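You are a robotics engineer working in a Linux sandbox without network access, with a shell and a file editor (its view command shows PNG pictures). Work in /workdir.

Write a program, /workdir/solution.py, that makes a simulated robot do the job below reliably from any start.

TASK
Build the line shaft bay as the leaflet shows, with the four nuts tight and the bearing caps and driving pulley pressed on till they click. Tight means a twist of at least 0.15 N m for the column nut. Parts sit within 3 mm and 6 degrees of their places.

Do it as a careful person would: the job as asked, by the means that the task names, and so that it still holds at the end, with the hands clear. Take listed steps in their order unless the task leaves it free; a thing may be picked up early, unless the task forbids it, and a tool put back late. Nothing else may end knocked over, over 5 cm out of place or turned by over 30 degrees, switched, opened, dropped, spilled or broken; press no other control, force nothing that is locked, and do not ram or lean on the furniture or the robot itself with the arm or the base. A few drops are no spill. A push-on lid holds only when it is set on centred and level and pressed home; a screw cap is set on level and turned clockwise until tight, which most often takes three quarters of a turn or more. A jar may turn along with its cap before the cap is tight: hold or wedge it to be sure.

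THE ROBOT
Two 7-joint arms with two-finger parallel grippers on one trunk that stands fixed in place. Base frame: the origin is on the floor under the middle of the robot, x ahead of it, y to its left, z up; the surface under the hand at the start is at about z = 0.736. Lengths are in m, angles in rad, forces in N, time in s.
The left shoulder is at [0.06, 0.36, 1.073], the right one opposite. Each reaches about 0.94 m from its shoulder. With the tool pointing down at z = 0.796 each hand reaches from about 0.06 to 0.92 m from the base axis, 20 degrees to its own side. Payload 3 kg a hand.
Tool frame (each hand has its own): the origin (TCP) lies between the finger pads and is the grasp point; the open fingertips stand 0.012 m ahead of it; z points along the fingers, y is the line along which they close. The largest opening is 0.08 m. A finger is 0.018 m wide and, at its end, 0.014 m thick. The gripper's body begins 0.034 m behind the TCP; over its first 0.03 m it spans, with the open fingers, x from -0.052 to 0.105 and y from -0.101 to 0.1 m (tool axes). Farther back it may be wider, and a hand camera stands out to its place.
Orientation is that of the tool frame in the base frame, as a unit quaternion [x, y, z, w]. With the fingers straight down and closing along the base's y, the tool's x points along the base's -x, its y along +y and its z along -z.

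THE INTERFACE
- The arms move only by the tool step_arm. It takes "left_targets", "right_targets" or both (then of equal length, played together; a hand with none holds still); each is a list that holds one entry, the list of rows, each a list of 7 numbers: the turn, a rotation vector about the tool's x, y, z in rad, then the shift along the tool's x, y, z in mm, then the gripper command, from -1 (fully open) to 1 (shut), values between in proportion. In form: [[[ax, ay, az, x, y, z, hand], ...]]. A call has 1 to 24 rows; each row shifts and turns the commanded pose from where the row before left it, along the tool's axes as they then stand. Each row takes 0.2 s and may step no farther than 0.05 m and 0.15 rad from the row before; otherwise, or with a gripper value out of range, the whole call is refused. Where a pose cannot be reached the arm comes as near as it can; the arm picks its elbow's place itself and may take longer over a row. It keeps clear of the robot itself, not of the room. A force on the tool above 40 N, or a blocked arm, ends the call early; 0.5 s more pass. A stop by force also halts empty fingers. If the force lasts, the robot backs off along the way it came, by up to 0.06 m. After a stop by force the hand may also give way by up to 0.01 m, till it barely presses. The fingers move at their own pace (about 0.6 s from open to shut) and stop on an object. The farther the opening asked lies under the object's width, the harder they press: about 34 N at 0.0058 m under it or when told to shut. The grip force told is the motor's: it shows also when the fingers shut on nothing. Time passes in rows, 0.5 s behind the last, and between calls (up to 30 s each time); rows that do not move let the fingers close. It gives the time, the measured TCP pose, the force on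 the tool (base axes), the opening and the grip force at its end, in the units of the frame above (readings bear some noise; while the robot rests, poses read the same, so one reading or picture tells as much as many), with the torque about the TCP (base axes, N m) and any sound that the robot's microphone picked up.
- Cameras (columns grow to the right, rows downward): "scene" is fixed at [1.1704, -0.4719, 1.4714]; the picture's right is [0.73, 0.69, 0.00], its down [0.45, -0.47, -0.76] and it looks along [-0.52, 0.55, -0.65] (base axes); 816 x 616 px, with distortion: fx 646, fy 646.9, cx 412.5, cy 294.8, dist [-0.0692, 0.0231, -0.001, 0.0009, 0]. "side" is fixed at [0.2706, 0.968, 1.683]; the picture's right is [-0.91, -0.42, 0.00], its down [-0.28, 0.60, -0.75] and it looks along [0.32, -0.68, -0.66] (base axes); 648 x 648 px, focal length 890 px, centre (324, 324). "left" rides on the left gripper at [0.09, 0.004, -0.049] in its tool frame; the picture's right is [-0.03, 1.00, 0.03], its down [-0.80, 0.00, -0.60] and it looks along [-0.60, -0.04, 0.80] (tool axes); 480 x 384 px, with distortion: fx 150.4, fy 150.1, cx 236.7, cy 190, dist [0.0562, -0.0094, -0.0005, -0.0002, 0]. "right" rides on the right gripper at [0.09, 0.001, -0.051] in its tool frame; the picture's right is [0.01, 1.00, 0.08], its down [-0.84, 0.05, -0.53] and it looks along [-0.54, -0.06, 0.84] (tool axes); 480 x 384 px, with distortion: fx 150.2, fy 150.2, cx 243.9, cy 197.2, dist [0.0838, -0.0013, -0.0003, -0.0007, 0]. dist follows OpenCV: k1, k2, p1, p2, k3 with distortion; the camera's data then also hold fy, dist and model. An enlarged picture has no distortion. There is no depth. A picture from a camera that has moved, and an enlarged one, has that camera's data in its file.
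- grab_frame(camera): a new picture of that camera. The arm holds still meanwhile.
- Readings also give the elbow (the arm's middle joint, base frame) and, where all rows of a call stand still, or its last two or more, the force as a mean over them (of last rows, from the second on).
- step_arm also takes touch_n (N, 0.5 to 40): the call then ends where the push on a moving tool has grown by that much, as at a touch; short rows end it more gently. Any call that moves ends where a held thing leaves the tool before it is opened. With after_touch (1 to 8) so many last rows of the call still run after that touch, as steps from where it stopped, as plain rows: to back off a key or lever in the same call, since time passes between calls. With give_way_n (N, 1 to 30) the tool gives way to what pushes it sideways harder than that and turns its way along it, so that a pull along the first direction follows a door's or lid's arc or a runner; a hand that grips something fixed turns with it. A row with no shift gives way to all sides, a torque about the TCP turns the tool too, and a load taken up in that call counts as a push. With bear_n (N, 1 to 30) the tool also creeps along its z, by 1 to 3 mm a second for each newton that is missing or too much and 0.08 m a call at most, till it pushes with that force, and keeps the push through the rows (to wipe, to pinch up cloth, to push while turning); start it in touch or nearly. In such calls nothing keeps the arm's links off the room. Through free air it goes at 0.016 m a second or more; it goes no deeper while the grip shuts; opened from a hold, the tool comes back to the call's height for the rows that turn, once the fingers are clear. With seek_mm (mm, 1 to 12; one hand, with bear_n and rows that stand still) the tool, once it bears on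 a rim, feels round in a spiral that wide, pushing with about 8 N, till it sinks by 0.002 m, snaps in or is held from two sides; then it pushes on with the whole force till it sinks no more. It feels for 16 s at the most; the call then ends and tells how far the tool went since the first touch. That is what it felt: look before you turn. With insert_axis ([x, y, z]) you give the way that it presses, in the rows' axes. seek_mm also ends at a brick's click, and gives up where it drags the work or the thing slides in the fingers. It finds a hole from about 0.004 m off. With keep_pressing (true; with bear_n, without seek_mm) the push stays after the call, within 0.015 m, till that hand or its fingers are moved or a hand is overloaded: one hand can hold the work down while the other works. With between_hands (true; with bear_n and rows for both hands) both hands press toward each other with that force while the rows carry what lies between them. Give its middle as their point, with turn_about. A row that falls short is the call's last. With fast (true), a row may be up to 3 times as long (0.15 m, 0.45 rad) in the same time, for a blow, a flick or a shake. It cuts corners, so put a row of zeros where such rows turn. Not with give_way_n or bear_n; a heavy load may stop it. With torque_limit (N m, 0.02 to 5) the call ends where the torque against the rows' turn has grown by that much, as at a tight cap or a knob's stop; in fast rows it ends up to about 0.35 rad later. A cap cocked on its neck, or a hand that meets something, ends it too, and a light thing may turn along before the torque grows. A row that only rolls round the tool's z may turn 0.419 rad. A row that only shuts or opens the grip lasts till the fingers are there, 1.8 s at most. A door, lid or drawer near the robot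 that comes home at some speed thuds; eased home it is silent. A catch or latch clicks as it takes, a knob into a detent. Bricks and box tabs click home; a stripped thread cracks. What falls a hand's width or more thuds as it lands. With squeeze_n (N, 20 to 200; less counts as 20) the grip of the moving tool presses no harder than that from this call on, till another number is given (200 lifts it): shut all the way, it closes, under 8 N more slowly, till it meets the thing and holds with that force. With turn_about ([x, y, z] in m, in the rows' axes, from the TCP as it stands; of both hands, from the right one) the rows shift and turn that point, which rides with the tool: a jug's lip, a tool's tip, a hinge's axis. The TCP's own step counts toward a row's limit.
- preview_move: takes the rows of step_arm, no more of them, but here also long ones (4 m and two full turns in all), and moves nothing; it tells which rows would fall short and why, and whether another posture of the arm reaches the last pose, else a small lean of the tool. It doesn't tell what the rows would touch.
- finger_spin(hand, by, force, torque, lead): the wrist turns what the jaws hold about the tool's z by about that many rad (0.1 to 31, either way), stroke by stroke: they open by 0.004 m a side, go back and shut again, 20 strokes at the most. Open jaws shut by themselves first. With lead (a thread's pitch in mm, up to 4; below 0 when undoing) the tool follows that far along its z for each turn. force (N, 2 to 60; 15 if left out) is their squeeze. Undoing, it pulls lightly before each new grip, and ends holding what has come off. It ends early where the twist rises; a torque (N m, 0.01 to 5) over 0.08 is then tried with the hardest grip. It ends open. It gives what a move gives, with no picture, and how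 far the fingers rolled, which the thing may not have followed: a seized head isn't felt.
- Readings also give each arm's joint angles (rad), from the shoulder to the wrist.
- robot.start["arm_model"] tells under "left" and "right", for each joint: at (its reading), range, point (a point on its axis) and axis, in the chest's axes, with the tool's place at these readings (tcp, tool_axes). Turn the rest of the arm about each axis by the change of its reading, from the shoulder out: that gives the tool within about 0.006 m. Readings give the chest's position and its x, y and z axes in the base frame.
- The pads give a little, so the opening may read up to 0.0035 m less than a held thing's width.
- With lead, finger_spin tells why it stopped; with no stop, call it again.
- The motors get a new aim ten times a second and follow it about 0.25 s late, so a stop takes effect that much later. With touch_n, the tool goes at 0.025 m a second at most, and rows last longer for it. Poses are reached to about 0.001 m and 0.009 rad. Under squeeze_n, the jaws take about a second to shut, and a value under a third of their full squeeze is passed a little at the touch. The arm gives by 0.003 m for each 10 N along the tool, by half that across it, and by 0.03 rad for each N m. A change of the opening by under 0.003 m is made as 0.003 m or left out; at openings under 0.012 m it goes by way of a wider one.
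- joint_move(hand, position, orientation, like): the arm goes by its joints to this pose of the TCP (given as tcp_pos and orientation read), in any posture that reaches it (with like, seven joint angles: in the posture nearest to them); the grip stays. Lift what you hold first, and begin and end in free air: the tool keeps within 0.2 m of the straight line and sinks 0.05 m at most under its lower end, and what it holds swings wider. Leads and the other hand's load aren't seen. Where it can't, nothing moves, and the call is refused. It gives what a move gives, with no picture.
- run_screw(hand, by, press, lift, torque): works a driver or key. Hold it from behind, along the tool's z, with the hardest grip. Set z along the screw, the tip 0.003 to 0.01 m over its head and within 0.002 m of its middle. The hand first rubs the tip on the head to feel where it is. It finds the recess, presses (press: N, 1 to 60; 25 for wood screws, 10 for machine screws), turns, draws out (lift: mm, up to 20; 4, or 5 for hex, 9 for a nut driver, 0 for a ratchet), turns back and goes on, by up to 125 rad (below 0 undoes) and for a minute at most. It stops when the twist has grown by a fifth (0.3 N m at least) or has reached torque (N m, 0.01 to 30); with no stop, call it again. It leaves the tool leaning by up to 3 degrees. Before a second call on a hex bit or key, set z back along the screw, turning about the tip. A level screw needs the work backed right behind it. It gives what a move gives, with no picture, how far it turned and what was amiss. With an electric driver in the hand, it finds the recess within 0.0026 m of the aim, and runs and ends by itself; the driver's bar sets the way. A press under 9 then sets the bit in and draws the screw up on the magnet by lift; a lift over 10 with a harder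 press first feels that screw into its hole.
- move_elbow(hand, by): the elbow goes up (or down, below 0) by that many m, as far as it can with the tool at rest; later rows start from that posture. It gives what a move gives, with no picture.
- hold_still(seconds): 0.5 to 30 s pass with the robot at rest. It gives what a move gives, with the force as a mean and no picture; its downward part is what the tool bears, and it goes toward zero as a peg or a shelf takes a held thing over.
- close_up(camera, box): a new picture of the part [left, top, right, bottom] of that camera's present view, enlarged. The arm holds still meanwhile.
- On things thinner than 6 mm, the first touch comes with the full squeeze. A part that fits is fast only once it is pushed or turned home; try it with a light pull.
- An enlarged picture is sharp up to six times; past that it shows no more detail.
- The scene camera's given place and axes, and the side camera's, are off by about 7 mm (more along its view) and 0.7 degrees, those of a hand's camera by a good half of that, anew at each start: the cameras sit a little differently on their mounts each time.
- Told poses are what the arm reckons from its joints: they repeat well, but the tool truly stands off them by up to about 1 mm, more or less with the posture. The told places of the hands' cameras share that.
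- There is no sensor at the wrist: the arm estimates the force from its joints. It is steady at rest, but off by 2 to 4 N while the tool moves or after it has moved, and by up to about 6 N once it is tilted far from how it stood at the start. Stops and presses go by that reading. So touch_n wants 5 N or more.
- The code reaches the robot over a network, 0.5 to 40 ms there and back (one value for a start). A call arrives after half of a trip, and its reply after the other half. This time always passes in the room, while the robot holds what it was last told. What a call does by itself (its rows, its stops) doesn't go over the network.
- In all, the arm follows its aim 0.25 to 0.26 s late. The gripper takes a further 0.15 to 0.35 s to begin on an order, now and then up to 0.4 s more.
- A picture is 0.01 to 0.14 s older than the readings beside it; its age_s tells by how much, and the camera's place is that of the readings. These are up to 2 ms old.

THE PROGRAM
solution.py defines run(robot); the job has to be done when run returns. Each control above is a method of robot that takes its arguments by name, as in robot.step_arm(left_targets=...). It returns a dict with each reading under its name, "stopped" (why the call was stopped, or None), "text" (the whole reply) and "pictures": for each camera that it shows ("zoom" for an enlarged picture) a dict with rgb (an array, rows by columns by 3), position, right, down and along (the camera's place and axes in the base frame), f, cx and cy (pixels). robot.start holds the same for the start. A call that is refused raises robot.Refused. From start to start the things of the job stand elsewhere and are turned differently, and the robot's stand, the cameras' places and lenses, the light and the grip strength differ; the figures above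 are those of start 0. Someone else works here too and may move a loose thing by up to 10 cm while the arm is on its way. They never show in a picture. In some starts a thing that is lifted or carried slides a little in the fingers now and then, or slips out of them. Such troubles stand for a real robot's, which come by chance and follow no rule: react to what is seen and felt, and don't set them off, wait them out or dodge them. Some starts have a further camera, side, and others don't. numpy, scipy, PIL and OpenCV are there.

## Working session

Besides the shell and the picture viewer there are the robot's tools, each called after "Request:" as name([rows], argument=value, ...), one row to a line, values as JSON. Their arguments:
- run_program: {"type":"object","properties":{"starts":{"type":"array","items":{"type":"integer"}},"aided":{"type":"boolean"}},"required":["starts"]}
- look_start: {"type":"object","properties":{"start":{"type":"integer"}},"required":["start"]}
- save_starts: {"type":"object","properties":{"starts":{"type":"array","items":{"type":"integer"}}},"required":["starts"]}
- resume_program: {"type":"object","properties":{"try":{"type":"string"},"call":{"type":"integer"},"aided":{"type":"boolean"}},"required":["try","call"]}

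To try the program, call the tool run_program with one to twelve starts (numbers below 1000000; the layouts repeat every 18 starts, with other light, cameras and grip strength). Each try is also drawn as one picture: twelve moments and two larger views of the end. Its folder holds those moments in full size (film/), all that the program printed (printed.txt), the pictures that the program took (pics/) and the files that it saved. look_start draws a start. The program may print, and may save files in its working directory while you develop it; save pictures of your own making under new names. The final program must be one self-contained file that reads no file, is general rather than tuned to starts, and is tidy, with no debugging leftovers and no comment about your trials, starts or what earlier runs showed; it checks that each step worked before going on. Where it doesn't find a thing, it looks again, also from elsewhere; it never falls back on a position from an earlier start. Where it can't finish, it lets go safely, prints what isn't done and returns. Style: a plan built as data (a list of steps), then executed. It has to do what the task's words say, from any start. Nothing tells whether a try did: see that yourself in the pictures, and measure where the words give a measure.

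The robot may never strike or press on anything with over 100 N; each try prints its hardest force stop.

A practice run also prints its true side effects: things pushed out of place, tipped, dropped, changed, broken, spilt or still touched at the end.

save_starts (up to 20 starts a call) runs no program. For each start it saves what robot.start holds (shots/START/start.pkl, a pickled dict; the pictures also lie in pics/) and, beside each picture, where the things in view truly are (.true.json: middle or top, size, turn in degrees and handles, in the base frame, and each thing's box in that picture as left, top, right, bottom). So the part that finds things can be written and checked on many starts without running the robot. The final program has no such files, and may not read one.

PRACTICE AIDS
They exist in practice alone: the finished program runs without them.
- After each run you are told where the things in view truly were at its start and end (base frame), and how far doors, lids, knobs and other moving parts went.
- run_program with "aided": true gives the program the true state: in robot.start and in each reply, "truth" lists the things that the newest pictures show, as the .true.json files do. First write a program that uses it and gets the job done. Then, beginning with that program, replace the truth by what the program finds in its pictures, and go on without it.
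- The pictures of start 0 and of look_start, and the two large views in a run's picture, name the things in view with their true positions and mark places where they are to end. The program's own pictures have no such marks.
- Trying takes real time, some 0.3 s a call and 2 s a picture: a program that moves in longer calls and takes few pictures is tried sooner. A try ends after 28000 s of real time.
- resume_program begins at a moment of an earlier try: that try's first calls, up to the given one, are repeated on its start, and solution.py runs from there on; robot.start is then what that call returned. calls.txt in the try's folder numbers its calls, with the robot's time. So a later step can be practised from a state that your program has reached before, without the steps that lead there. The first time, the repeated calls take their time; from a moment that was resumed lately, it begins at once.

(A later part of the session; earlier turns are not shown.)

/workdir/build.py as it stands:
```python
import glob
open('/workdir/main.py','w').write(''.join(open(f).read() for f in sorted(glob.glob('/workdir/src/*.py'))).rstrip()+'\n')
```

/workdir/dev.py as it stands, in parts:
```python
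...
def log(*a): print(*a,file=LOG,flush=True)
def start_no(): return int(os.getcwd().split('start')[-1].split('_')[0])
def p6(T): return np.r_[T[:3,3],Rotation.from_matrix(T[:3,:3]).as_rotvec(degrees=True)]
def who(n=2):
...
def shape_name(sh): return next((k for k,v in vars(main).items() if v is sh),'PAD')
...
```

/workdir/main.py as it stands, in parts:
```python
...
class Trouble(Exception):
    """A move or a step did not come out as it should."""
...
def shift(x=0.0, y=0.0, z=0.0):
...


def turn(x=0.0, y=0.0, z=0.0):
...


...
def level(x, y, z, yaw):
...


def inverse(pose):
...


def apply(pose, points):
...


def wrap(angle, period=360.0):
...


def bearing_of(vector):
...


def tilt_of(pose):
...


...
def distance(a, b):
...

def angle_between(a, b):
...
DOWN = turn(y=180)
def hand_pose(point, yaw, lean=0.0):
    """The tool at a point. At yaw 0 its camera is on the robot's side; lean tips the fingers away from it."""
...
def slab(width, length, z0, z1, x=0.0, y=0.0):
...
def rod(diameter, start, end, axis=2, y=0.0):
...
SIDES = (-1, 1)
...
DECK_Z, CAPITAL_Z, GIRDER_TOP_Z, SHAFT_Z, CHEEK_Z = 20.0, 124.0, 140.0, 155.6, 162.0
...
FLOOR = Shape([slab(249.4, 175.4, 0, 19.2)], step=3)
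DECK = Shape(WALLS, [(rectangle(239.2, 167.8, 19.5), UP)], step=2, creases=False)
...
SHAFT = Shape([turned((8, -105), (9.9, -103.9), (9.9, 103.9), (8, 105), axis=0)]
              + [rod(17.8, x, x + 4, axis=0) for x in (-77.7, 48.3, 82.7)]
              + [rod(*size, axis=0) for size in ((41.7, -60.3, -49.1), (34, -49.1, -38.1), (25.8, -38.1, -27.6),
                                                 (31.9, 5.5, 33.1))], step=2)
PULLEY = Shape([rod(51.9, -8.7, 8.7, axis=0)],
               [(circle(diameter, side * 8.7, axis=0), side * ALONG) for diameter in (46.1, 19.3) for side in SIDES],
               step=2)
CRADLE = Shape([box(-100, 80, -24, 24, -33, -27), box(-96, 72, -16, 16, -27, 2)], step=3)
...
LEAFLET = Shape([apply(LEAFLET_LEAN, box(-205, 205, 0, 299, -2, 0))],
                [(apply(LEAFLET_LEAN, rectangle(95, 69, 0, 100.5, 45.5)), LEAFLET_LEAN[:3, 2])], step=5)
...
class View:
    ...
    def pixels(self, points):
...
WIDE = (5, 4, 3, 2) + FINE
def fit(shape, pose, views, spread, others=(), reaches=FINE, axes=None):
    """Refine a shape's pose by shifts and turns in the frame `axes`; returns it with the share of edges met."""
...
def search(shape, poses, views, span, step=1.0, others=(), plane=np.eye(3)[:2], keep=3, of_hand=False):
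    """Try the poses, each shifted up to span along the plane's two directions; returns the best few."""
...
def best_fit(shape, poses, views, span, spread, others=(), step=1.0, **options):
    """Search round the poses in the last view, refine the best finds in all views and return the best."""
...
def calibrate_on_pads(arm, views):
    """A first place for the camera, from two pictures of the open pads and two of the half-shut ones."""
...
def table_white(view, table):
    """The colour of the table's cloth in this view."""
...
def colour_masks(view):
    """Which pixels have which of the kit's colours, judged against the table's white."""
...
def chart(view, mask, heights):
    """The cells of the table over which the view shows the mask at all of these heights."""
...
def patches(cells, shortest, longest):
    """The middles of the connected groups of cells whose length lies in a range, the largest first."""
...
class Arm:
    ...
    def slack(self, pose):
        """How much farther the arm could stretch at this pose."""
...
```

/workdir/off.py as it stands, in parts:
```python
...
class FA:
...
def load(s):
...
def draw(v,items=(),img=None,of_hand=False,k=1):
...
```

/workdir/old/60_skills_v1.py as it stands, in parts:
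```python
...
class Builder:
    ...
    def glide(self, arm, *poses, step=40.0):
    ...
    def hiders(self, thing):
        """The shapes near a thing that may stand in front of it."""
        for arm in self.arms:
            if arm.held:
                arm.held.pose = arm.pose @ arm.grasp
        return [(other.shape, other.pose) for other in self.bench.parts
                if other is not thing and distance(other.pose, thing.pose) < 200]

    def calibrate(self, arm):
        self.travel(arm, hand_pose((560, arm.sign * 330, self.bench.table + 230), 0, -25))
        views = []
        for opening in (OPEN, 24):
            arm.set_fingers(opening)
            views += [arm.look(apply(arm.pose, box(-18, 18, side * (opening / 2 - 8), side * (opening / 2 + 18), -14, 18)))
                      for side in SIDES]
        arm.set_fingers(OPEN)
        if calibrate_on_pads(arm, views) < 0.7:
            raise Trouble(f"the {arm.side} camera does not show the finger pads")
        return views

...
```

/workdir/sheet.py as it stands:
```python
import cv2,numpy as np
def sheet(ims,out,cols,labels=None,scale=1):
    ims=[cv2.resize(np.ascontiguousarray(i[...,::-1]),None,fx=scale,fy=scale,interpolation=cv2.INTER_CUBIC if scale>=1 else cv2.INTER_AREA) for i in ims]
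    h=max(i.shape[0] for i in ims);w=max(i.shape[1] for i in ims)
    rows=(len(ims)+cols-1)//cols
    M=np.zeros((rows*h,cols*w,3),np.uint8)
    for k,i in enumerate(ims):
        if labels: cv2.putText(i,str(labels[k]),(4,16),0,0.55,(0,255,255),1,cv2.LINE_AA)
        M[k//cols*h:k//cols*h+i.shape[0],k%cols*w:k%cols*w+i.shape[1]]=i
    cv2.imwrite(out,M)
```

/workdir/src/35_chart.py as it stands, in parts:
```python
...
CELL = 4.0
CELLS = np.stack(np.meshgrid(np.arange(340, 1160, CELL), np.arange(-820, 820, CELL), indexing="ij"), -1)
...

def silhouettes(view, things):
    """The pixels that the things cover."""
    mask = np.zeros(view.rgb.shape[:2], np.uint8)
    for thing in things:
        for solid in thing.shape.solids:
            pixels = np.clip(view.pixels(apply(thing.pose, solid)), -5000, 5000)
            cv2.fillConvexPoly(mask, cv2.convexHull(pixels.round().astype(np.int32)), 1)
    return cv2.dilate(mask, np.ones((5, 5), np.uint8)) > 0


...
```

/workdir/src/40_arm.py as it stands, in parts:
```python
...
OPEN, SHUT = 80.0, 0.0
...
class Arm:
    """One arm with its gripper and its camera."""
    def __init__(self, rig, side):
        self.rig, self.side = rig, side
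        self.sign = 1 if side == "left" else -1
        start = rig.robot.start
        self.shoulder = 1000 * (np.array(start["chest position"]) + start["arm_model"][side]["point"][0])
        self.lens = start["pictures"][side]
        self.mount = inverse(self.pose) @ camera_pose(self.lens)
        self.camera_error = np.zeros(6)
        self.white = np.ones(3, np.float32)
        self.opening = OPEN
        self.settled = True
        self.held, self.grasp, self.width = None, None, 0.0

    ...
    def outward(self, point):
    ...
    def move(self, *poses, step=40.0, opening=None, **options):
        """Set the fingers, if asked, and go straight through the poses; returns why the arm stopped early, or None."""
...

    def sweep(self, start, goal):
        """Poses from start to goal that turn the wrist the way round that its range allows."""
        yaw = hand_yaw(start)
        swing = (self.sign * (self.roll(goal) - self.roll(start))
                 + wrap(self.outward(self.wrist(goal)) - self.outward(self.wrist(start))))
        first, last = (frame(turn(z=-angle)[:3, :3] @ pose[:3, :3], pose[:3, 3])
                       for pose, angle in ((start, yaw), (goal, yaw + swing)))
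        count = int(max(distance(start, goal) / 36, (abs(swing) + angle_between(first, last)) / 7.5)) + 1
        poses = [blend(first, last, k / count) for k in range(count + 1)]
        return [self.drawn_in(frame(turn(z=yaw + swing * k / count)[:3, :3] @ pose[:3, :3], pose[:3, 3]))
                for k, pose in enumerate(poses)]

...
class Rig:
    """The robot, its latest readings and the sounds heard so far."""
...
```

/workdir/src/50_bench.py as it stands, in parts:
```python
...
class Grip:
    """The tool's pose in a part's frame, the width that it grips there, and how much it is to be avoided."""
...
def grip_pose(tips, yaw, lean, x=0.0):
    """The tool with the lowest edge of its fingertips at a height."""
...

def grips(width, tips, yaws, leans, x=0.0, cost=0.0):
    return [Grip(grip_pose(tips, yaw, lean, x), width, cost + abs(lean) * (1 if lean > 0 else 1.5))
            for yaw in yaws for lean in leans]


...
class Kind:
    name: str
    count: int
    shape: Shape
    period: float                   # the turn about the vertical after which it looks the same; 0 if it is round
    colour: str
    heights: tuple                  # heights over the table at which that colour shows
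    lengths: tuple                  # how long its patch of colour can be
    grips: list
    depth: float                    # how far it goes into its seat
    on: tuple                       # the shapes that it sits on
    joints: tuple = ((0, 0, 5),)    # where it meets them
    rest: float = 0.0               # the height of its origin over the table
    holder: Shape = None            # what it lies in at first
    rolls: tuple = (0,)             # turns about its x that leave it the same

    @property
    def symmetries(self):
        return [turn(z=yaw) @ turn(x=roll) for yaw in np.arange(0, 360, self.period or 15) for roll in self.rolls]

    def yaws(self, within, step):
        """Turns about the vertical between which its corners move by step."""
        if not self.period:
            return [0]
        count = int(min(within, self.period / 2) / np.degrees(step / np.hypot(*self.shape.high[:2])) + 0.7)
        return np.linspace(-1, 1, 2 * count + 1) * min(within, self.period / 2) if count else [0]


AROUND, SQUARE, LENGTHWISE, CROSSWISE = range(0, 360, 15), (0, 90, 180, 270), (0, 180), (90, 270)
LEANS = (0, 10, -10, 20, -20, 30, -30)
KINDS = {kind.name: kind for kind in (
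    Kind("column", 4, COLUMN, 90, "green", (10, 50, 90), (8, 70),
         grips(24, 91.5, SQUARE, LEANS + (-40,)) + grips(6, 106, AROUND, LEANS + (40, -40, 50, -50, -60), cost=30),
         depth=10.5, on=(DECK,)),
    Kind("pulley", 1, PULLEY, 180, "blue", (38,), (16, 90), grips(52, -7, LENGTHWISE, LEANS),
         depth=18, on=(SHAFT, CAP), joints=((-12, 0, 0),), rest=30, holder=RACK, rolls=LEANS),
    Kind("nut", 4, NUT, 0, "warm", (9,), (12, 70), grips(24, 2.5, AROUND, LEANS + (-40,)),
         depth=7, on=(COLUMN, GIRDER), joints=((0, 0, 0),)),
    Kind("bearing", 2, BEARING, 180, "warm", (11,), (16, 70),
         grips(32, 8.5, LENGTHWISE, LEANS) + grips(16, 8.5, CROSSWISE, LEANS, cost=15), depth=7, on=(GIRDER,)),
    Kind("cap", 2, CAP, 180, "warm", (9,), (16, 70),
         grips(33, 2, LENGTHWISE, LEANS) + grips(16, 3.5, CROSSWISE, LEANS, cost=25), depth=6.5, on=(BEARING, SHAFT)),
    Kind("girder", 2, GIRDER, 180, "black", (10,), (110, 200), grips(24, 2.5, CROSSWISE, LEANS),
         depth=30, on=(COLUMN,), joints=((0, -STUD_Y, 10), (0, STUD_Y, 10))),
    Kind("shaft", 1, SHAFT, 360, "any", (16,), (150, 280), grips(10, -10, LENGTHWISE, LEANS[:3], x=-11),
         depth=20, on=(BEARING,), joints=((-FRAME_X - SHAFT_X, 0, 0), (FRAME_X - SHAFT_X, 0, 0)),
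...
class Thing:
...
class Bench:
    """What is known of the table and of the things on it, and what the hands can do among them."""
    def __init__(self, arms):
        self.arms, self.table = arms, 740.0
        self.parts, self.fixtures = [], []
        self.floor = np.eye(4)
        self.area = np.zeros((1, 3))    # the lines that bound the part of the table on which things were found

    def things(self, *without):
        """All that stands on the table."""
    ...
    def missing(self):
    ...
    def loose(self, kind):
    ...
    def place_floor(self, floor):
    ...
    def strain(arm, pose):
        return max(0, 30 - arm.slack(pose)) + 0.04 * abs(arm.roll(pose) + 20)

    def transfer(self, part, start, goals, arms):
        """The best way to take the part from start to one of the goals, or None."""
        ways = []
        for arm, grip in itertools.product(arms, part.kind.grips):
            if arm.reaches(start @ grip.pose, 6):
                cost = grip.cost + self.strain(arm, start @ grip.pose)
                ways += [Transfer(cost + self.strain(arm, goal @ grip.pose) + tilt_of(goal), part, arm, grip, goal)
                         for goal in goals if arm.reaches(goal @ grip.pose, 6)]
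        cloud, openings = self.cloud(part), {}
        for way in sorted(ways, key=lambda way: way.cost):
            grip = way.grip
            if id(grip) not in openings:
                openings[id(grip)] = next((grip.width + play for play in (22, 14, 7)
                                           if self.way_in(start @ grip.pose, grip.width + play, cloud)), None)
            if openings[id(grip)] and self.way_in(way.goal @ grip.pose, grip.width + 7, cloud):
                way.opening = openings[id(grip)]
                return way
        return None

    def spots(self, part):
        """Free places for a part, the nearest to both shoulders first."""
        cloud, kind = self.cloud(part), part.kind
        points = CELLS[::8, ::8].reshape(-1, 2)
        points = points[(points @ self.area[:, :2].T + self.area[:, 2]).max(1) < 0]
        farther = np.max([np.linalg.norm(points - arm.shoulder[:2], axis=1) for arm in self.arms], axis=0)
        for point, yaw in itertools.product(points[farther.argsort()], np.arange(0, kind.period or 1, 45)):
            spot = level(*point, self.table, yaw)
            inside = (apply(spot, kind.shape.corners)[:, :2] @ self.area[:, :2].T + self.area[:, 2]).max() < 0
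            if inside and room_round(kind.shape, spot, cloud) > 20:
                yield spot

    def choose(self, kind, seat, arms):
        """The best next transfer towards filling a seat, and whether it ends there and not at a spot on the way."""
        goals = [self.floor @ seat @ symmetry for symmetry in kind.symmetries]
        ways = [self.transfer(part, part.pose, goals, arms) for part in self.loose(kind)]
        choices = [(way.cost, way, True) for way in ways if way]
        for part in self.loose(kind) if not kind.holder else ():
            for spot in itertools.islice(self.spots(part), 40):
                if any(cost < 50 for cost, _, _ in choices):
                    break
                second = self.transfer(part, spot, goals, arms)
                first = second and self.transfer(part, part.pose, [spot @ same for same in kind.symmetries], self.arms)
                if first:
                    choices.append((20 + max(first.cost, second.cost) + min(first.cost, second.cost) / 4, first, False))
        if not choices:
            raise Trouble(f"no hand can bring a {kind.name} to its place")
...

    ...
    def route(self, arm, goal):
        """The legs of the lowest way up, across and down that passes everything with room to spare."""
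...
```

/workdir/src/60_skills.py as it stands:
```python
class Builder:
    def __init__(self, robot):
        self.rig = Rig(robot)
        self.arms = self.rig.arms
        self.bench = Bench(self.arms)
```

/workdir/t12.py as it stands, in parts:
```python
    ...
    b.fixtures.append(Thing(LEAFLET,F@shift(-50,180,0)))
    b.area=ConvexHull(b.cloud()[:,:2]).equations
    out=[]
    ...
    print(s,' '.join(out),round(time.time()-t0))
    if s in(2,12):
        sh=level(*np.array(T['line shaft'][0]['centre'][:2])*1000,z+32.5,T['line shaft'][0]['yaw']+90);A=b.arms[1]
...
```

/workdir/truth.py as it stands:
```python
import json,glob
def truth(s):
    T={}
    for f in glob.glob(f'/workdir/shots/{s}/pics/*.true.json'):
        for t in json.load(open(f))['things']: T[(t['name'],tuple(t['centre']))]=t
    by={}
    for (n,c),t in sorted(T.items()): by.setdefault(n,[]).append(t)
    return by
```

View /workdir/v/a.png

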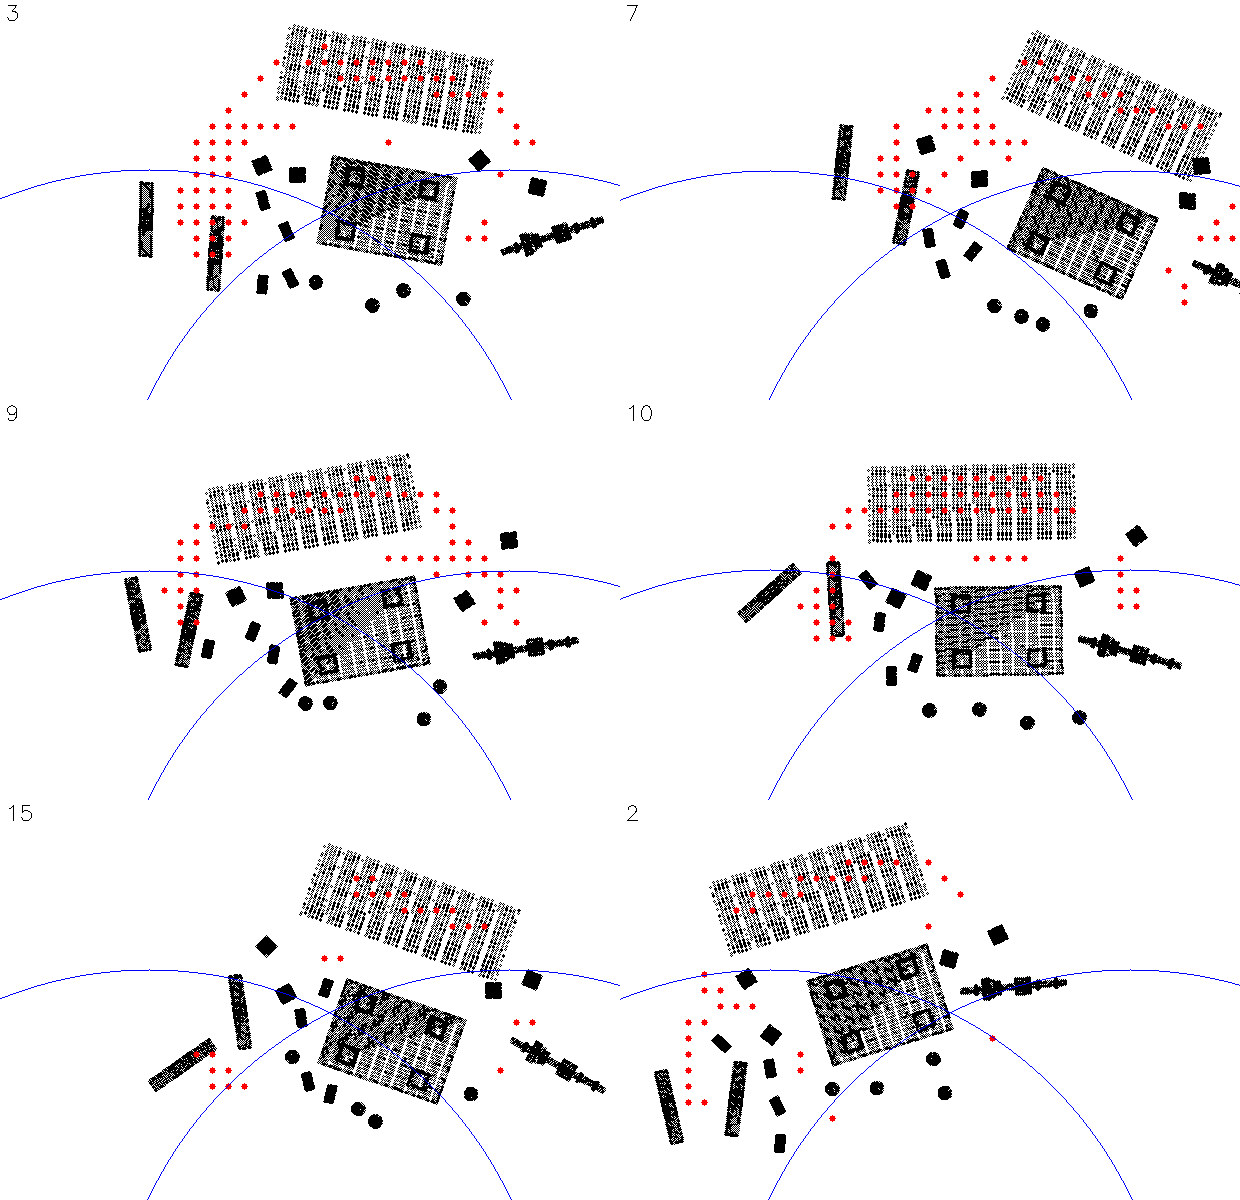

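```bash
cd /workdir && python - <<'EOF'
s=open('src/50_bench.py').read()
s=s.replace('''        self.area = np.zeros((1, 3))    # the lines that bound the part of the table on which things were found
''','''        self.top = np.zeros(CELLS.shape[:2], bool)      # the cells that are known to be on the table
''')
a=s.index("    def spots(self, part)");b=s.index("    def choose(self")
s=s[:a]+'''    def spots(self, part):
        """Free places for a part, with room for the fingers; the nearest to both shoulders come first."""
        taken = covered(thing.cloud for thing in self.things(part))
        free = grown(self.top, -8) & ~grown(taken, 6)
        farther = np.max([np.linalg.norm(CELLS - arm.shoulder[:2], axis=2) for arm in self.arms], axis=0)
        costs = np.where(grown(taken, 34), np.inf, farther + 20 * grown(taken, 44))
        spots = []
        for yaw in np.arange(0, part.kind.period or 1, 15):
            footprint = covered([apply(level(*CELLS[20, 20], 0, yaw), part.shape.corners)])[:41, :41]
            left = np.where(cv2.erode(free.astype(np.uint8), footprint.astype(np.uint8)), costs, np.inf)
            for _ in range(4):
                point = CELLS.reshape(-1, 2)[left.argmin()]
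                spots.append((left.min(), level(*point, self.table, yaw)))
                left[np.linalg.norm(CELLS - point, axis=2) < 35] = np.inf
        return [spot for cost, spot in sorted(spots, key=lambda entry: entry[0]) if cost < np.inf]

'''+s[b:]
a=s.index("        for part in self.loose(kind) if not kind.holder");b=s.index("        if not choices:")
s=s[:a]+'''        for part in self.loose(kind) if not kind.holder else ():
            for tried, spot in enumerate(self.spots(part)):
                if any(cost < 45 + 10 * tried for cost, _, _ in choices):
                    break
                second = self.transfer(part, spot, goals, arms)
                first = second and self.transfer(part, part.pose, [spot @ same for same in kind.symmetries], self.arms)
                if first:
                    choices.append((30 + first.cost + second.cost, first, False))
'''+s[b:]
s=s.replace('''def grips(width, tips, yaws, leans, x=0.0, cost=0.0):
    return [Grip(grip_pose(tips, yaw, lean, x), width, cost + abs(lean) * (1 if lean > 0 else 1.5))
            for yaw in yaws for lean in leans]
''','''def grips(width, tips, yaws, leans, rolls=(0,), x=0.0, cost=0.0):
    return [Grip(turn(x=roll) @ grip_pose(tips, yaw, lean, x), width, cost + max(0, -lean) / 2)
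            for yaw, lean, roll in itertools.product(yaws, leans, rolls)]
''')
s=s.replace('''        return max(0, 30 - arm.slack(pose)) + 0.04 * abs(arm.roll(pose) + 20)
''','''        """How awkward a pose is for an arm."""
        return max(0, 30 - arm.slack(pose)) + 0.04 * abs(arm.roll(pose) + 20) + tilt_of(pose @ DOWN) / 2
''').replace(" + tilt_of(goal), part",", part")
s=s.replace("LEANS = (0, 10, -10, 20, -20, 30, -30)\n","LEANS, ROLLS = (0, 10, -10, 20, -20, 30, -30), range(-50, 51, 10)\n")
s=s.replace("rolls=LEANS","rolls=ROLLS").replace("grips(10, -10, LENGTHWISE, LEANS[:3], x=-11)","grips(10, -10, LENGTHWISE, LEANS[:3], LEANS, x=-11)")
s=s.replace("grips(52, -7, LENGTHWISE, LEANS)","grips(52, -7, LENGTHWISE, LEANS, LEANS[:3])")
open('src/50_bench.py','w').write(s)
s=open('src/35_chart.py').read()
s=s.replace('''def silhouettes(''','''def grown(cells, margin):
    """A mask of cells, widened by a margin (or narrowed, if that is below zero)."""
    if margin < 0:
        return ~grown(~cells, -margin)
    return cv2.distanceTransform((~cells).astype(np.uint8), cv2.DIST_L2, 5) * CELL <= margin


def covered(clouds):
    """The cells under the convex outlines of the clouds."""
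    cells = np.zeros(CELLS.shape[:2], np.uint8)
    for cloud in clouds:
        indices = ((cloud[:, 1::-1] - CELLS[0, 0, ::-1]) / CELL).round().astype(np.int32)
        cv2.fillConvexPoly(cells, cv2.convexHull(indices), 1)
    return cells > 0


def silhouettes(''')
open('src/35_chart.py','w').write(s)
s=open('t12.py').read()
s=s.replace("b.area=ConvexHull(b.cloud()[:,:2]).equations","b.top=covered([np.vstack([b.cloud(),apply(F,[(-400,-270,0),(400,-270,0)])])])")
s=s[:s.index("    if s in(2,12)")]
open('t12.py','w').write(s)
EOF
python build.py; python t12.py
```

```text
0 c:l13 c:l22 c:r39 col:NONE g:l2 g:l9 n:l10 n:r17 n:l0 n:r2 b:l4 b:l11 s:r13 c:l4 c:l11 7
1 c:r50 c:r23 c:l22 c:l64 >:l2 g:r32 >:l2 g:r3 n:r51 n:r10 n:r4 n:r2 b:r28 b:r2 s:r7 c:r49 >:l12 c:r4 8
2 c:l2 c:l35 c:r89* c:r103* g:l2 g:l15 n:l0 n:l29 n:l2 n:r11 b:l4 b:l22 s:r31 c:l3 c:l22 6
3 c:r33 c:r3 c:l30 c:l35 g:l37 >:l3 g:r3 n:r23 n:r1 n:r0 n:r1 b:r20 >:l3 b:r4 s:r5 c:r17 >:l7 c:r4 5
4 c:l14 c:r32 c:l23 c:r101* g:l4 >:l3 g:r13 n:l10 n:r33 n:l2 n:r11 b:l4 >:l5 b:r28 s:r13 c:l2 >:l5 c:r35 6
5 c:r12 c:r2 c:r3 c:r56 >:l2 g:r3 >:l2 g:r3 n:r10 n:r0 n:r2 n:r11 b:r3 >:l15 b:r5 s:r5 c:r3 c:r4 5
6 c:l14 c:r12 c:l24 c:r66* g:l3 >:l3 g:r3 n:l10 n:r10 n:r0 n:r0 b:l4 >:l17 b:r5 s:r4 c:l4 c:r8 5
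7 c:r2 c:r22 c:r24 >:l99* c:r2 >:l11 g:r3 >:l26 g:r3 n:r0 n:r0 n:r0 n:r11 b:r2 b:r13 s:r4 c:r3 c:r13 6
8 c:l3 c:l23 c:r61* c:r79* g:l3 g:l12 n:l0 n:l20 n:l0 n:r12 b:l4 b:l13 s:r25 c:l4 c:l15 6
9 c:l13 c:r6 c:l24 c:r32 g:l3 >:l2 g:r3 n:l10 n:r5 n:l11 n:r12 b:l4 >:l5 b:r5 s:r5 c:l4 c:r40 6
10 c:r12 >:l9 c:r3 c:r55 c:l56* g:l3 >:l3 g:r3 n:r10 n:r0 n:r0 n:r2 b:l14 >:l23 b:r5 s:r4 c:r3 >:l5 c:r5 6
11 c:r12 c:r12 c:l26 c:l32 g:l3 >:l12 g:r2 n:r10 n:r10 n:r0 n:r1 b:l4 b:r18 s:r5 c:l2 >:l6 c:r5 5
12 c:l16 c:l30 >:r35 c:l2 c:r100* g:l1 g:l13 n:l16 n:l25 n:l0 >:r1 n:l0 b:l5 b:l22 s:r39 c:l5 c:l38 8
13 c:r12 c:r22 c:l2 c:l94* g:l13 >:l2 g:r3 n:r10 n:r0 n:r0 n:r1 b:r10 >:l38 b:r5 s:r6 c:r3 c:r19 5
14 c:r22 c:r22 c:l75* c:l88* g:l23 >:l3 g:r3 n:r15 n:r0 n:l0 n:r2 b:r3 b:r3 s:r3 c:l36 >:l7 c:r4 6
15 c:r12 c:r7 c:l12 c:l72* g:l13 g:l45 n:r10 n:r0 n:l0 n:r2 b:l24 bea:NONE s:r3 c:l25 c:r40 8
16 c:r13 c:r23 c:l22 c:l25 g:l2 >:l3 g:r3 n:r10 n:r1 n:l1 n:r2 b:r2 b:r19 s:r3 c:l3 >:l4 c:r4 5
17 c:r3 c:r22 c:l16 c:r107* g:l14 >:l2 g:r2 n:r0 n:r1 n:l0 n:r11 b:r4 >:l6 b:r5 s:r5 c:r2 c:r5 6
```

```bash
cd /workdir && python - <<'EOF'
s=open('src/50_bench.py').read()
s=s.replace('''    heights: tuple                  # heights over the table at which that colour shows
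    lengths: tuple                  # how long its patch of colour can be
''','')
for a in (' (10, 50, 90), (8, 70),',' (38,), (16, 90),',' (9,), (12, 70),',' (11,), (16, 70),',' (9,), (16, 70),',' (10,), (110, 200),',' (16,), (150, 280),'):
    assert a in s,a
    s=s.replace(a,'')
s=s.replace('''         rest=32.5, holder=CRADLE, rolls=ROLLS))}
''','''         rest=32.5, holder=CRADLE, rolls=ROLLS))}

# For each colour, the heights over the table at which its parts show it, and how long their patches can be.
PATCHES = {"green": ((10, 50, 90), 8, 70), "blue": ((38,), 16, 90), "black": ((10,), 110, 200),
           "any": ((16,), 150, 280), "warm": ((10,), 12, 70)}
''')
open('src/50_bench.py','w').write(s)
s=open('src/40_arm.py').read()
s=s.replace('''        self.settled = True
        self.held''','''        self.settled, self.busy = True, False
        self.held''')
open('src/40_arm.py','w').write(s)
EOF
cat > src/60_survey.py <<'EOF'
# ---------------------------------------------------------------- getting about and finding things

STANDS = ((640, 130), (640, 430), (740, 280), (560, 280), (720, 0), (540, 60), (560, 540), (730, 500), (650, 280))
SURE, LIKELY = 0.55, 0.4    # shares of a shape's edges that have to be met: to find it, and to confirm it


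class Surveyor:
    """Moves the hands through free air and finds out where things are."""

    def __init__(self, robot):
        self.rig = Rig(robot)
        self.arms = self.rig.arms
        self.bench = Bench(self.arms)

    def home(self, arm):
        return hand_pose((400, arm.sign * 430, self.bench.table + 310), 0)

    def travel(self, arm, goal):
        """Bring a hand to a pose in free air, with the other one out of the way unless it is busy."""
        other = self.arms[arm is self.arms[0]]
        if not other.busy and distance(other.pose, self.home(other)) > 5:
            self.go(other, self.home(other))
        self.go(arm, goal)

    def go(self, arm, goal):
        for leg in self.bench.route(arm, goal):
            if len(leg) > 1 or distance(arm.pose, leg[0]) > 1.5 or angle_between(arm.pose, leg[0]) > 1:
                arm.glide(*leg)

    def stands(self, near=None):
        """Bring the hands, one after the other, to places from which they look over the table."""
        stands = [(arm, hand_pose((x, arm.sign * y, self.bench.table + height), 0, -20))
                  for height in (300, 240) for x, y in STANDS for arm in self.arms]
        if near is not None:
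            stands.sort(key=lambda stand: distance(stand[1], shift(70, 0, 450) @ near))
        for arm, pose in stands:
            self.travel(arm, pose)
            if not arm.held and arm.opening != OPEN:
                arm.move(opening=OPEN)
            yield arm

    def hiders(self, thing):
        """The shapes near a thing that may stand in front of it."""
        for arm in self.arms:
            if arm.held:
                arm.held.pose = arm.pose @ arm.grasp
        return [(other.shape, other.pose) for other in self.bench.parts
                if other is not thing and distance(other.pose, thing.pose) < 200]

    def survey(self):
        pad_views = [self.calibrate(arm) for arm in self.arms]
        self.find_floor()
        leaflet_views = []
        for arm, views in zip(self.arms, pad_views):
            self.measure_floor(arm, views)
            self.travel(arm, hand_pose((640, self.bench.floor[1, 3] + arm.sign * 120, self.bench.table + 300), 0, 10))
            leaflet_views.append(arm.look())
        self.find_leaflet(leaflet_views)
        self.find_parts()

    def calibrate(self, arm):
        """Find the camera's place on the hand from pictures of the finger pads, which are returned."""
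        for x, y in STANDS:
            self.travel(arm, hand_pose((x, arm.sign * (y + 200), self.bench.table + 240), 0, -25))
            views = []
            for opening in (OPEN, 24):
                arm.move(opening=opening)
                views += [arm.look(apply(arm.pose, slab(36, 26, -14, 18, y=side * (opening / 2 + 5)))) for side in SIDES]
            arm.move(opening=OPEN)
            if calibrate_on_pads(arm, views) > 0.7:
                arm.white = table_white(arm.look(), self.bench.table)
                return views
        raise Trouble(f"the {arm.side} camera does not show the finger pads")

    def find_floor(self):
        bench = self.bench
        for arm in self.stands():
            view = arm.look()
            for point in patches(chart(view, colour_masks(view)["warm"], [bench.table + DECK_Z]), 190, 330):
                guess = level(*point, bench.table, -90)
                close = arm.look(apply(guess, slab(380, 330, 0, 30)))
                poses = [shift(z=z) @ guess @ turn(z=yaw) for yaw in range(-50, 51, 2) for z in (-8, 0, 8)]
                finds = search(DECK, poses, [close], 24, 3)
                floor, met = max((fit(DECK, pose, [close], (4, 4, 8, 0, 0, 2), reaches=WIDE) for pose in finds),
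                                 key=lambda found: found[1])
                if met > LIKELY:
                    bench.place_floor(floor)
                    return
        raise Trouble("the bay floor is not to be seen")

    def measure_floor(self, arm, pad_views):
        """Look at the floor from three sides, for its exact place and for that of the camera."""
        bench, views = self.bench, []
        for yaw in (-70, 0, 70):
            point = bench.floor[:3, 3] + (-40, 0, 220)
            self.travel(arm, hand_pose(point, 0.6 * arm.outward(point) + yaw))
            views.append(arm.look(apply(bench.floor, FLOOR.corners)))
        floor, met = calibrate(arm, pad_views, views, bench.floor, (8, 6) + WIDE)
        if met < LIKELY:
            raise Trouble("the bay floor could not be measured")
        bench.floor, bench.table = floor, floor[2, 3]

    def find_leaflet(self, views):
        guess = self.bench.floor @ shift(-30, 190)
        pose, _ = best_fit(LEAFLET, [guess @ turn(z=yaw) for yaw in range(-34, 35, 2)], views, 100,
                           (10, 10, 0, 0, 0, 3), step=4)
        self.bench.fixtures.append(Thing(LEAFLET, pose))

    def find_parts(self, near=None):
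        """Look from stand after stand till all parts are known."""
        for arm in self.stands(near) if self.bench.missing() else ():
            self.scan(arm)
            if not self.bench.missing():
                self.bench.top |= covered([self.bench.cloud()])
                return
        if self.bench.missing():
            raise Trouble(f"a {self.bench.missing()[0].name} is not to be seen")

    def scan(self, arm):
        """Look closely at each patch of colour that no known thing accounts for."""
        view, bench = arm.look(), self.bench
        masks, below = colour_masks(view), view.pose[:2, 3]
        bench.top |= chart(view, ~masks["any"], [bench.table]) & (np.linalg.norm(CELLS - below, axis=2) < 340)
        for colour, (heights, shortest, longest) in PATCHES.items():
            kinds = [kind for kind in KINDS.values() if kind.colour == colour]
            cells = chart(view, masks[colour] & ~silhouettes(view, bench.things()), bench.table + np.array(heights))
            for point in patches(cells, shortest, longest):
                if np.linalg.norm(point - below) < 340 and set(kinds) & set(bench.missing()):
                    self.identify(arm, kinds, point)

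    def identify(self, arm, kinds, point):
        """Add the part near a point to the bench, if it is of one of these kinds and still missing."""
        bench, finds = self.bench, []
        radius, height = np.max([(np.hypot(*kind.shape.high[:2]), kind.rest + kind.shape.high[2]) for kind in kinds], axis=0)
        span, step = 10 + radius / 6, 1.2 + radius / 80
        view = arm.look(apply(shift(*point, bench.table), rod(2 * (radius + span), 0, height)))
        for kind in kinds:
            part = Thing(kind.shape, shift(*point, bench.table + kind.rest), kind)
            part.pose, met = best_fit(kind.shape, [part.pose @ turn(z=yaw) for yaw in kind.yaws(180, 2 * step)], [view], span,
                                      (3, 3, 0.5, 0, 0, 5 if kind.period else 0), self.hiders(part), step)
            finds.append((met, part))
        met, part = max(finds, key=lambda find: find[0])
        if met > SURE and part.kind in bench.missing() and all(distance(part.pose, other.pose) > 15 for other in bench.parts):
            bench.parts.append(part)
            if part.kind.holder:
                bench.fixtures = [thing for thing in bench.fixtures if thing.shape is not part.kind.holder]
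                bench.fixtures.append(Thing(part.kind.holder, part.pose))


EOF
mv src/60_skills.py old/stub.py
python - <<'EOF'
s=open('/workdir/src/40_arm.py').read()
s=s.replace('''    def sweep(self''','''    def glide(self, *poses, **options):
        """A move in which nothing is to be touched."""
        stopped = self.move(*poses, **options)
        if stopped:
            raise Trouble(f"the {self.side} arm was stopped: {stopped}")

    def sweep(self''')
open('/workdir/src/40_arm.py','w').write(s)
EOF
python build.py
cat > solution.py <<'EOF'
import sys
sys.path.insert(0,'/workdir')
from dev import *
def run(robot):
    B=Surveyor(robot);b=B.bench;W=[]
    look=Arm.look
    def lk(s,p=None):
        v=look(s,p)
        W.append((who(),s.side,v,p is None));return v
    Arm.look=lk
    try: B.survey()
    except Trouble as e: print('TROUBLE',e)
    log(p6(b.floor));print(N,round(time.time()-T0),[k.name for k in b.missing()])
    T=[t for l in truth(start_no()%18).values() for t in l]
    for p in b.parts:
        t=min(T,key=lambda t:np.linalg.norm(np.array(t['centre'][:2])*1000-p.pose[:2,3]))
        log('part',p.kind.name,t['name'],p.pose[:2,3]-np.array(t['centre'][:2])*1000,round(wrap(bearing_of(p.pose[:3,0])-t['yaw'],p.kind.period or 1),1))
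    log('leaflet',p6(inverse(b.floor)@b.fixtures[0].pose))
    D=[]
    for w,sd,v,wide in W:
        v.arm=None;v.rgb=v.rgb.round().astype(np.uint8);D.append((w,sd,v,wide))
    pickle.dump(dict(views=D,arms={a.side:(a.camera_error,a.white) for a in B.arms},floor=b.floor,top=b.top,parts=[(p.kind.name,p.pose) for p in b.parts],fix=[(shape_name(p.shape),p.pose) for p in b.fixtures]),open(f'/workdir/data/sv{start_no()}.pkl','wb'))
EOF
```

```text
(no output)
```

Request:
run_program(starts=[0,7])

```text
start 0: the program ran to its end; ended at 171 s after 143 calls; force stops 0; side effects: none; picture: runs/016_start0/film.png
truly, at the start (base frame, m): bay floor middle [0.762, 0.062, 0.751], turned -100.0 degrees; bay column middle [0.836, 0.271, 0.803], turned -100.0 degrees; bay column middle [0.782, 0.262, 0.803], turned -70.0 degrees; bay column middle [0.881, -0.091, 0.803], turned -92.0 degrees; bay column middle [0.948, -0.145, 0.803], turned -110.0 degrees; bay girder middle [0.559, 0.366, 0.747], turned -62.0 degrees; shaft bearing middle [0.718, 0.281, 0.75], turned -74.0 degrees; bay girder middle [0.73, 0.429, 0.747], turned -83.0 degrees; shaft bearing middle [0.789, 0.357, 0.75], turned -91.0 degrees; line shaft middle [0.778, -0.219, 0.769], turned 177.0 degrees; column nut middle [0.624, 0.053, 0.744], turned -99.0 degrees; column nut middle [0.56, 0.06, 0.744], turned -108.0 degrees; column nut middle [0.619, -0.016, 0.744], turned -107.0 degrees; column nut middle [0.692, -0.099, 0.744], turned -88.0 degrees; bearing cap middle [0.623, 0.279, 0.748], turned -67.0 degrees; bearing cap middle [0.564, 0.32, 0.748], turned -56.0 degrees
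truly, at the end (base frame, m): bay floor middle [0.762, 0.062, 0.751], turned -100.0 degrees; bay column middle [0.836, 0.271, 0.803], turned -100.0 degrees; bay column middle [0.782, 0.262, 0.803], turned -70.0 degrees; bay column middle [0.881, -0.091, 0.803], turned -92.0 degrees; bay column middle [0.948, -0.145, 0.803], turned -110.0 degrees; bay girder middle [0.559, 0.366, 0.747], turned -62.0 degrees; shaft bearing middle [0.718, 0.281, 0.75], turned -74.0 degrees; bay girder middle [0.73, 0.429, 0.747], turned -83.0 degrees; shaft bearing middle [0.789, 0.357, 0.75], turned -91.0 degrees; line shaft middle [0.778, -0.219, 0.769], turned 177.0 degrees; column nut middle [0.624, 0.053, 0.744], turned -99.0 degrees; column nut middle [0.56, 0.06, 0.744], turned -108.0 degrees; column nut middle [0.619, -0.016, 0.744], turned -107.0 degrees; column nut middle [0.692, -0.099, 0.744], turned -88.0 degrees; bearing cap middle [0.623, 0.279, 0.748], turned -67.0 degrees; bearing cap middle [0.564, 0.32, 0.748], turned -56.0 degrees
[143, 108] 124 []

start 7: the program ran to its end; ended at 128 s after 119 calls; force stops 0; side effects: none; picture: runs/016_start7/film.png
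truly, at the start (base frame, m): bay floor middle [0.733, -0.265, 0.749], turned -114.0 degrees; bay column middle [0.842, -0.059, 0.801], turned -87.0 degrees; bay column middle [0.91, 0.048, 0.801], turned -74.0 degrees; bay column middle [0.798, -0.475, 0.801], turned -92.0 degrees; bay column middle [0.868, -0.503, 0.801], turned -84.0 degrees; bay girder middle [0.785, 0.088, 0.746], turned -101.0 degrees; shaft bearing middle [0.697, -0.046, 0.749], turned -129.0 degrees; bay girder middle [0.875, 0.215, 0.746], turned -96.0 degrees; shaft bearing middle [0.762, -0.022, 0.749], turned -113.0 degrees; line shaft middle [0.629, -0.583, 0.767], turned 155.0 degrees; column nut middle [0.567, -0.143, 0.742], turned -116.0 degrees; column nut middle [0.588, -0.089, 0.742], turned -92.0 degrees; column nut middle [0.551, -0.186, 0.742], turned -119.0 degrees; column nut middle [0.578, -0.282, 0.742], turned -75.0 degrees; bearing cap middle [0.724, 0.042, 0.746], turned -81.0 degrees; bearing cap middle [0.662, 0.014, 0.746], turned -74.0 degrees
truly, at the end (base frame, m): bay floor middle [0.733, -0.265, 0.749], turned -114.0 degrees; bay column middle [0.842, -0.059, 0.801], turned -87.0 degrees; bay column middle [0.91, 0.048, 0.801], turned -74.0 degrees; bay column middle [0.798, -0.475, 0.801], turned -92.0 degrees; bay column middle [0.868, -0.503, 0.801], turned -84.0 degrees; bay girder middle [0.785, 0.088, 0.746], turned -101.0 degrees; shaft bearing middle [0.697, -0.046, 0.749], turned -129.0 degrees; bay girder middle [0.875, 0.215, 0.746], turned -96.0 degrees; shaft bearing middle [0.762, -0.022, 0.749], turned -113.0 degrees; line shaft middle [0.629, -0.583, 0.767], turned 155.0 degrees; column nut middle [0.567, -0.143, 0.742], turned -116.0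 degrees; column nut middle [0.588, -0.089, 0.742], turned -92.0 degrees; column nut middle [0.551, -0.186, 0.742], turned -119.0 degrees; column nut middle [0.578, -0.282, 0.742], turned -75.0 degrees; bearing cap middle [0.724, 0.042, 0.746], turned -81.0 degrees; bearing cap middle [0.662, 0.014, 0.746], turned -74.0 degrees
[119, 125] 105 []
```

```bash
cd /workdir && for s in 0 7; do grep -v '^#' runs/016_start$s/log.txt | sed 's/identify<scan<find_parts/id/; s/ len.*//' | awk '/^   fit/{printf "%s:%s:%s ", $1,$3,$5; next}{print}'; echo; done
```

```text
fit1:PAD:0.99 fit2:PAD:0.99 fit3:PAD:0.99 fit4:PAD:1.00 fit5:PAD:1.00 fit6:PAD:1.00 fit7:DECK:0.82 fit8:DECK:0.82 fit9:DECK:0.82 fit10:DECK:0.81 fit11:DECK:0.84 fit12:LEAFLET:0.35 fit13:LEAFLET:0.38 fit14:LEAFLET:0.35 fit15:PULLEY:0.79 fit16:PULLEY:0.80 fit17:PULLEY:0.77 fit18:GIRDER:0.72 fit19:GIRDER:0.72 fit20:GIRDER:0.32 fit21:GIRDER:0.84 fit22:GIRDER:0.84 fit23:GIRDER:0.32 fit24:NUT:0.33 fit25:BEARING:0.73 fit26:BEARING:0.73 fit27:BEARING:0.38 fit28:CAP:0.49 fit29:CAP:0.29 fit30:CAP:0.44 fit31:NUT:0.69 fit32:BEARING:0.25 fit33:BEARING:0.25 fit34:BEARING:0.24 fit35:CAP:0.21 fit36:CAP:0.23 fit37:CAP:0.25 fit38:NUT:0.26 fit39:BEARING:0.41 fit40:BEARING:0.41 fit41:BEARING:0.23 fit42:CAP:0.91 fit43:CAP:0.91 fit44:CAP:0.36 fit45:NUT:0.66 fit46:BEARING:0.27 fit47:BEARING:0.26 fit48:BEARING:0.23 fit49:CAP:0.25 fit50:CAP:0.25 fit51:CAP:0.26 fit52:NUT:0.69 fit53:BEARING:0.31 fit54:BEARING:0.25 fit55:BEARING:0.24 fit56:CAP:0.26 fit57:CAP:0.31 fit58:CAP:0.29 fit59:NUT:0.25 fit60:BEARING:0.39 fit61:BEARING:0.40 fit62:BEARING:0.24 fit63:CAP:0.86 fit64:CAP:0.87 fit65:CAP:0.36 fit66:NUT:0.42 fit67:BEARING:0.75 fit68:BEARING:0.75 fit69:BEARING:0.75 fit70:CAP:0.38 fit71:CAP:0.38 fit72:CAP:0.44 fit73:NUT:0.13 fit74:BEARING:0.11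 fit75:BEARING:0.11 fit76:BEARING:0.07 fit77:CAP:0.11 fit78:CAP:0.20 fit79:CAP:0.07 fit80:NUT:0.37 fit81:BEARING:0.25 fit82:BEARING:0.25 fit83:BEARING:0.24 fit84:CAP:0.28 fit85:CAP:0.24 fit86:CAP:0.24 fit87:COLUMN:0.80 fit88:COLUMN:0.80 fit89:COLUMN:0.80 fit90:SHAFT:0.80 fit91:SHAFT:0.80 fit92:SHAFT:0.53 fit93:NUT:0.72 fit94:BEARING:0.27 fit95:BEARING:0.27 fit96:BEARING:0.23 fit97:CAP:0.27 fit98:CAP:0.26 fit99:CAP:0.30 fit100:COLUMN:0.63 fit101:COLUMN:0.63 fit102:COLUMN:0.63 fit103:COLUMN:0.81 fit104:COLUMN:0.81 fit105:COLUMN:0.81 fit106:COLUMN:0.81 fit107:COLUMN:0.80 fit108:COLUMN:0.80 [ 762.18   61.81  735.06   -0.     -0.   -100.4 ]
part pulley column nut [-13.23 -79.63] 5.5
part girder bay girder [0.62 0.28] 0.4
part girder bay girder [ 0.58 -0.04] -0.4
part bearing shaft bearing [1.04 0.75] 0.1
part nut column nut [ 0.16 -0.47] 0.0
part cap bearing cap [0.72 0.86] 0.3
part nut column nut [-0.03 -0.48] 0.0
part nut column nut [ 0.06 -0.51] 0.0
part cap bearing cap [0.86 0.31] -0.3
part bearing shaft bearing [1.03 0.83] -0.5
part column bay column [-0.77 -1.01] 0.1
part shaft line shaft [-0.65  0.17] 89.8
part nut column nut [-0.44  0.68] 0.0
part column bay column [ 0.93 -0.68] -0.2
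part column bay column [-0.39 -0.38] 0.7
part column bay column [0.69 0.14] 0.0
leaflet [-136.34  140.68    0.      0.      0.     25.68]

fit1:PAD:0.98 fit2:PAD:0.41 fit3:PAD:0.98 fit4:PAD:0.98 fit5:PAD:0.98 fit6:PAD:0.98 fit7:DECK:0.65 fit8:DECK:0.64 fit9:DECK:0.65 fit10:DECK:0.78 fit11:DECK:0.87 fit12:LEAFLET:0.76 fit13:LEAFLET:0.76 fit14:LEAFLET:0.76 fit15:GIRDER:0.21 fit16:GIRDER:0.23 fit17:GIRDER:0.23 fit18:GIRDER:0.81 fit19:GIRDER:0.81 fit20:GIRDER:0.80 fit21:GIRDER:0.89 fit22:GIRDER:0.89 fit23:GIRDER:0.53 fit24:NUT:0.10 fit25:BEARING:0.12 fit26:BEARING:0.19 fit27:BEARING:0.09 fit28:CAP:0.16 fit29:CAP:0.12 fit30:CAP:0.14 fit31:NUT:0.73 fit32:BEARING:0.26 fit33:BEARING:0.24 fit34:BEARING:0.23 fit35:CAP:0.23 fit36:CAP:0.24 fit37:CAP:0.28 fit38:NUT:0.28 fit39:BEARING:0.72 fit40:BEARING:0.72 fit41:BEARING:0.39 fit42:CAP:0.44 fit43:CAP:0.40 fit44:CAP:0.27 fit45:NUT:0.71 fit46:BEARING:0.23 fit47:BEARING:0.24 fit48:BEARING:0.25 fit49:CAP:0.21 fit50:CAP:0.19 fit51:CAP:0.26 fit52:NUT:0.70 fit53:BEARING:0.22 fit54:BEARING:0.22 fit55:BEARING:0.25 fit56:CAP:0.25 fit57:CAP:0.25 fit58:CAP:0.22 fit59:NUT:0.35 fit60:BEARING:0.67 fit61:BEARING:0.67 fit62:BEARING:0.29 fit63:CAP:0.35 fit64:CAP:0.37 fit65:CAP:0.26 fit66:NUT:0.33 fit67:BEARING:0.40 fit68:BEARING:0.39 fit69:BEARING:0.28 fit70:CAP:0.90 fit71:CAP:0.90 fit72:CAP:0.37 fit73:NUT:0.32 fit74:BEARING:0.43 fit75:BEARING:0.27 fit76:BEARING:0.27 fit77:CAP:0.91 fit78:CAP:0.90 fit79:CAP:0.90 fit80:NUT:0.12 fit81:BEARING:0.10 fit82:BEARING:0.10 fit83:BEARING:0.12 fit84:CAP:0.14 fit85:CAP:0.18 fit86:CAP:0.11 fit87:NUT:0.18 fit88:BEARING:0.18 fit89:BEARING:0.22 fit90:BEARING:0.17 fit91:CAP:0.18 fit92:CAP:0.16 fit93:CAP:0.16 fit94:COLUMN:0.73 fit95:COLUMN:0.74 fit96:COLUMN:0.72 fit97:PULLEY:0.67 fit98:PULLEY:0.67 fit99:PULLEY:0.68 fit100:NUT:0.09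 fit101:BEARING:0.21 fit102:BEARING:0.20 fit103:BEARING:0.11 fit104:CAP:0.25 fit105:CAP:0.13 fit106:CAP:0.18 fit107:NUT:0.59 fit108:BEARING:0.23 fit109:BEARING:0.20 fit110:BEARING:0.23 fit111:CAP:0.22 fit112:CAP:0.23 fit113:CAP:0.24 fit114:COLUMN:0.64 fit115:COLUMN:0.64 fit116:COLUMN:0.64 fit117:COLUMN:0.78 fit118:COLUMN:0.78 fit119:COLUMN:0.77 fit120:SHAFT:0.72 fit121:SHAFT:0.66 fit122:SHAFT:0.44 fit123:COLUMN:0.82 fit124:COLUMN:0.81 fit125:COLUMN:0.82 [ 732.66 -264.25  734.66   -0.     -0.   -113.63]
part girder bay girder [ 0.89 -0.28] 0.3
part girder bay girder [0.24 0.04] 0.1
part nut column nut [0.83 0.73] 0.0
part bearing shaft bearing [0.04 0.  ] 0.1
part nut column nut [0.48 0.53] 0.0
part nut column nut [0.32 0.39] 0.0
part bearing shaft bearing [ 0.99 -0.09] 0.2
part cap bearing cap [ 0.25 -0.11] -0.4
part cap bearing cap [0.52 0.29] -0.1
part column bay column [-1.82  0.36] -0.3
part pulley column nut [ -73.44 -134.55] -49.8
part nut column nut [-1.09  0.86] 0.0
part column bay column [-1.75  1.32] -0.2
part column bay column [-1.41  1.03] -0.4
part shaft line shaft [-0.38  1.92] 89.9
part column bay column [ 0.6  -0.16] -0.2
leaflet [-112.72  152.39    0.      0.      0.     10.83]
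```

```bash
cd /workdir && cat >> off.py <<'EOF'
def loads(s):
    import main
    D=pickle.load(open(f'/workdir/data/sv{s}.pkl','rb'));A={k:FA(k,None,None) for k in D['arms']}
    for k,(e,w) in D['arms'].items(): A[k].camera_error,A[k].white=e,w
    for w,sd,v,wide in D['views']: v.arm=A[sd];v.rgb=v.rgb.astype(np.float32)
    D['fix']=[(getattr(main,k),p) for k,p in D['fix']];D['parts']=[(KINDS[k].shape,p) for k,p in D['parts']]
    return D
def save(ims,cols,name='v/a.png'):
    ims=list(ims)+[np.zeros_like(ims[0])]*(-len(ims)%cols)
    cv2.imwrite(name,np.vstack([np.hstack(ims[i:i+cols]) for i in range(0,len(ims),cols)])[...,::-1])
EOF
cat > t14.py <<'EOF'
from off import *
ims=[]
for s in (0,7):
    D=loads(s)
    ims+=[draw(v,D['fix'][:1]) for w,sd,v,wide in D['views'] if w.startswith('survey')]
    sh=[(sh,p) for sh,p in D['parts'] if sh is SHAFT][0];pu=[(sh,p) for sh,p in D['parts'] if sh is PULLEY][0]
    for it in (sh,pu):
        v=min((v for w,sd,v,wide in D['views'] if w.startswith('identify')),key=lambda v:np.linalg.norm(v.pixels(it[1][None,:3,3])-v.size/2))
        ims.append(draw(v,[f for f in D['fix'][1:]]))
save(ims,4)
EOF
python t14.py
```

```text
(no output)
```

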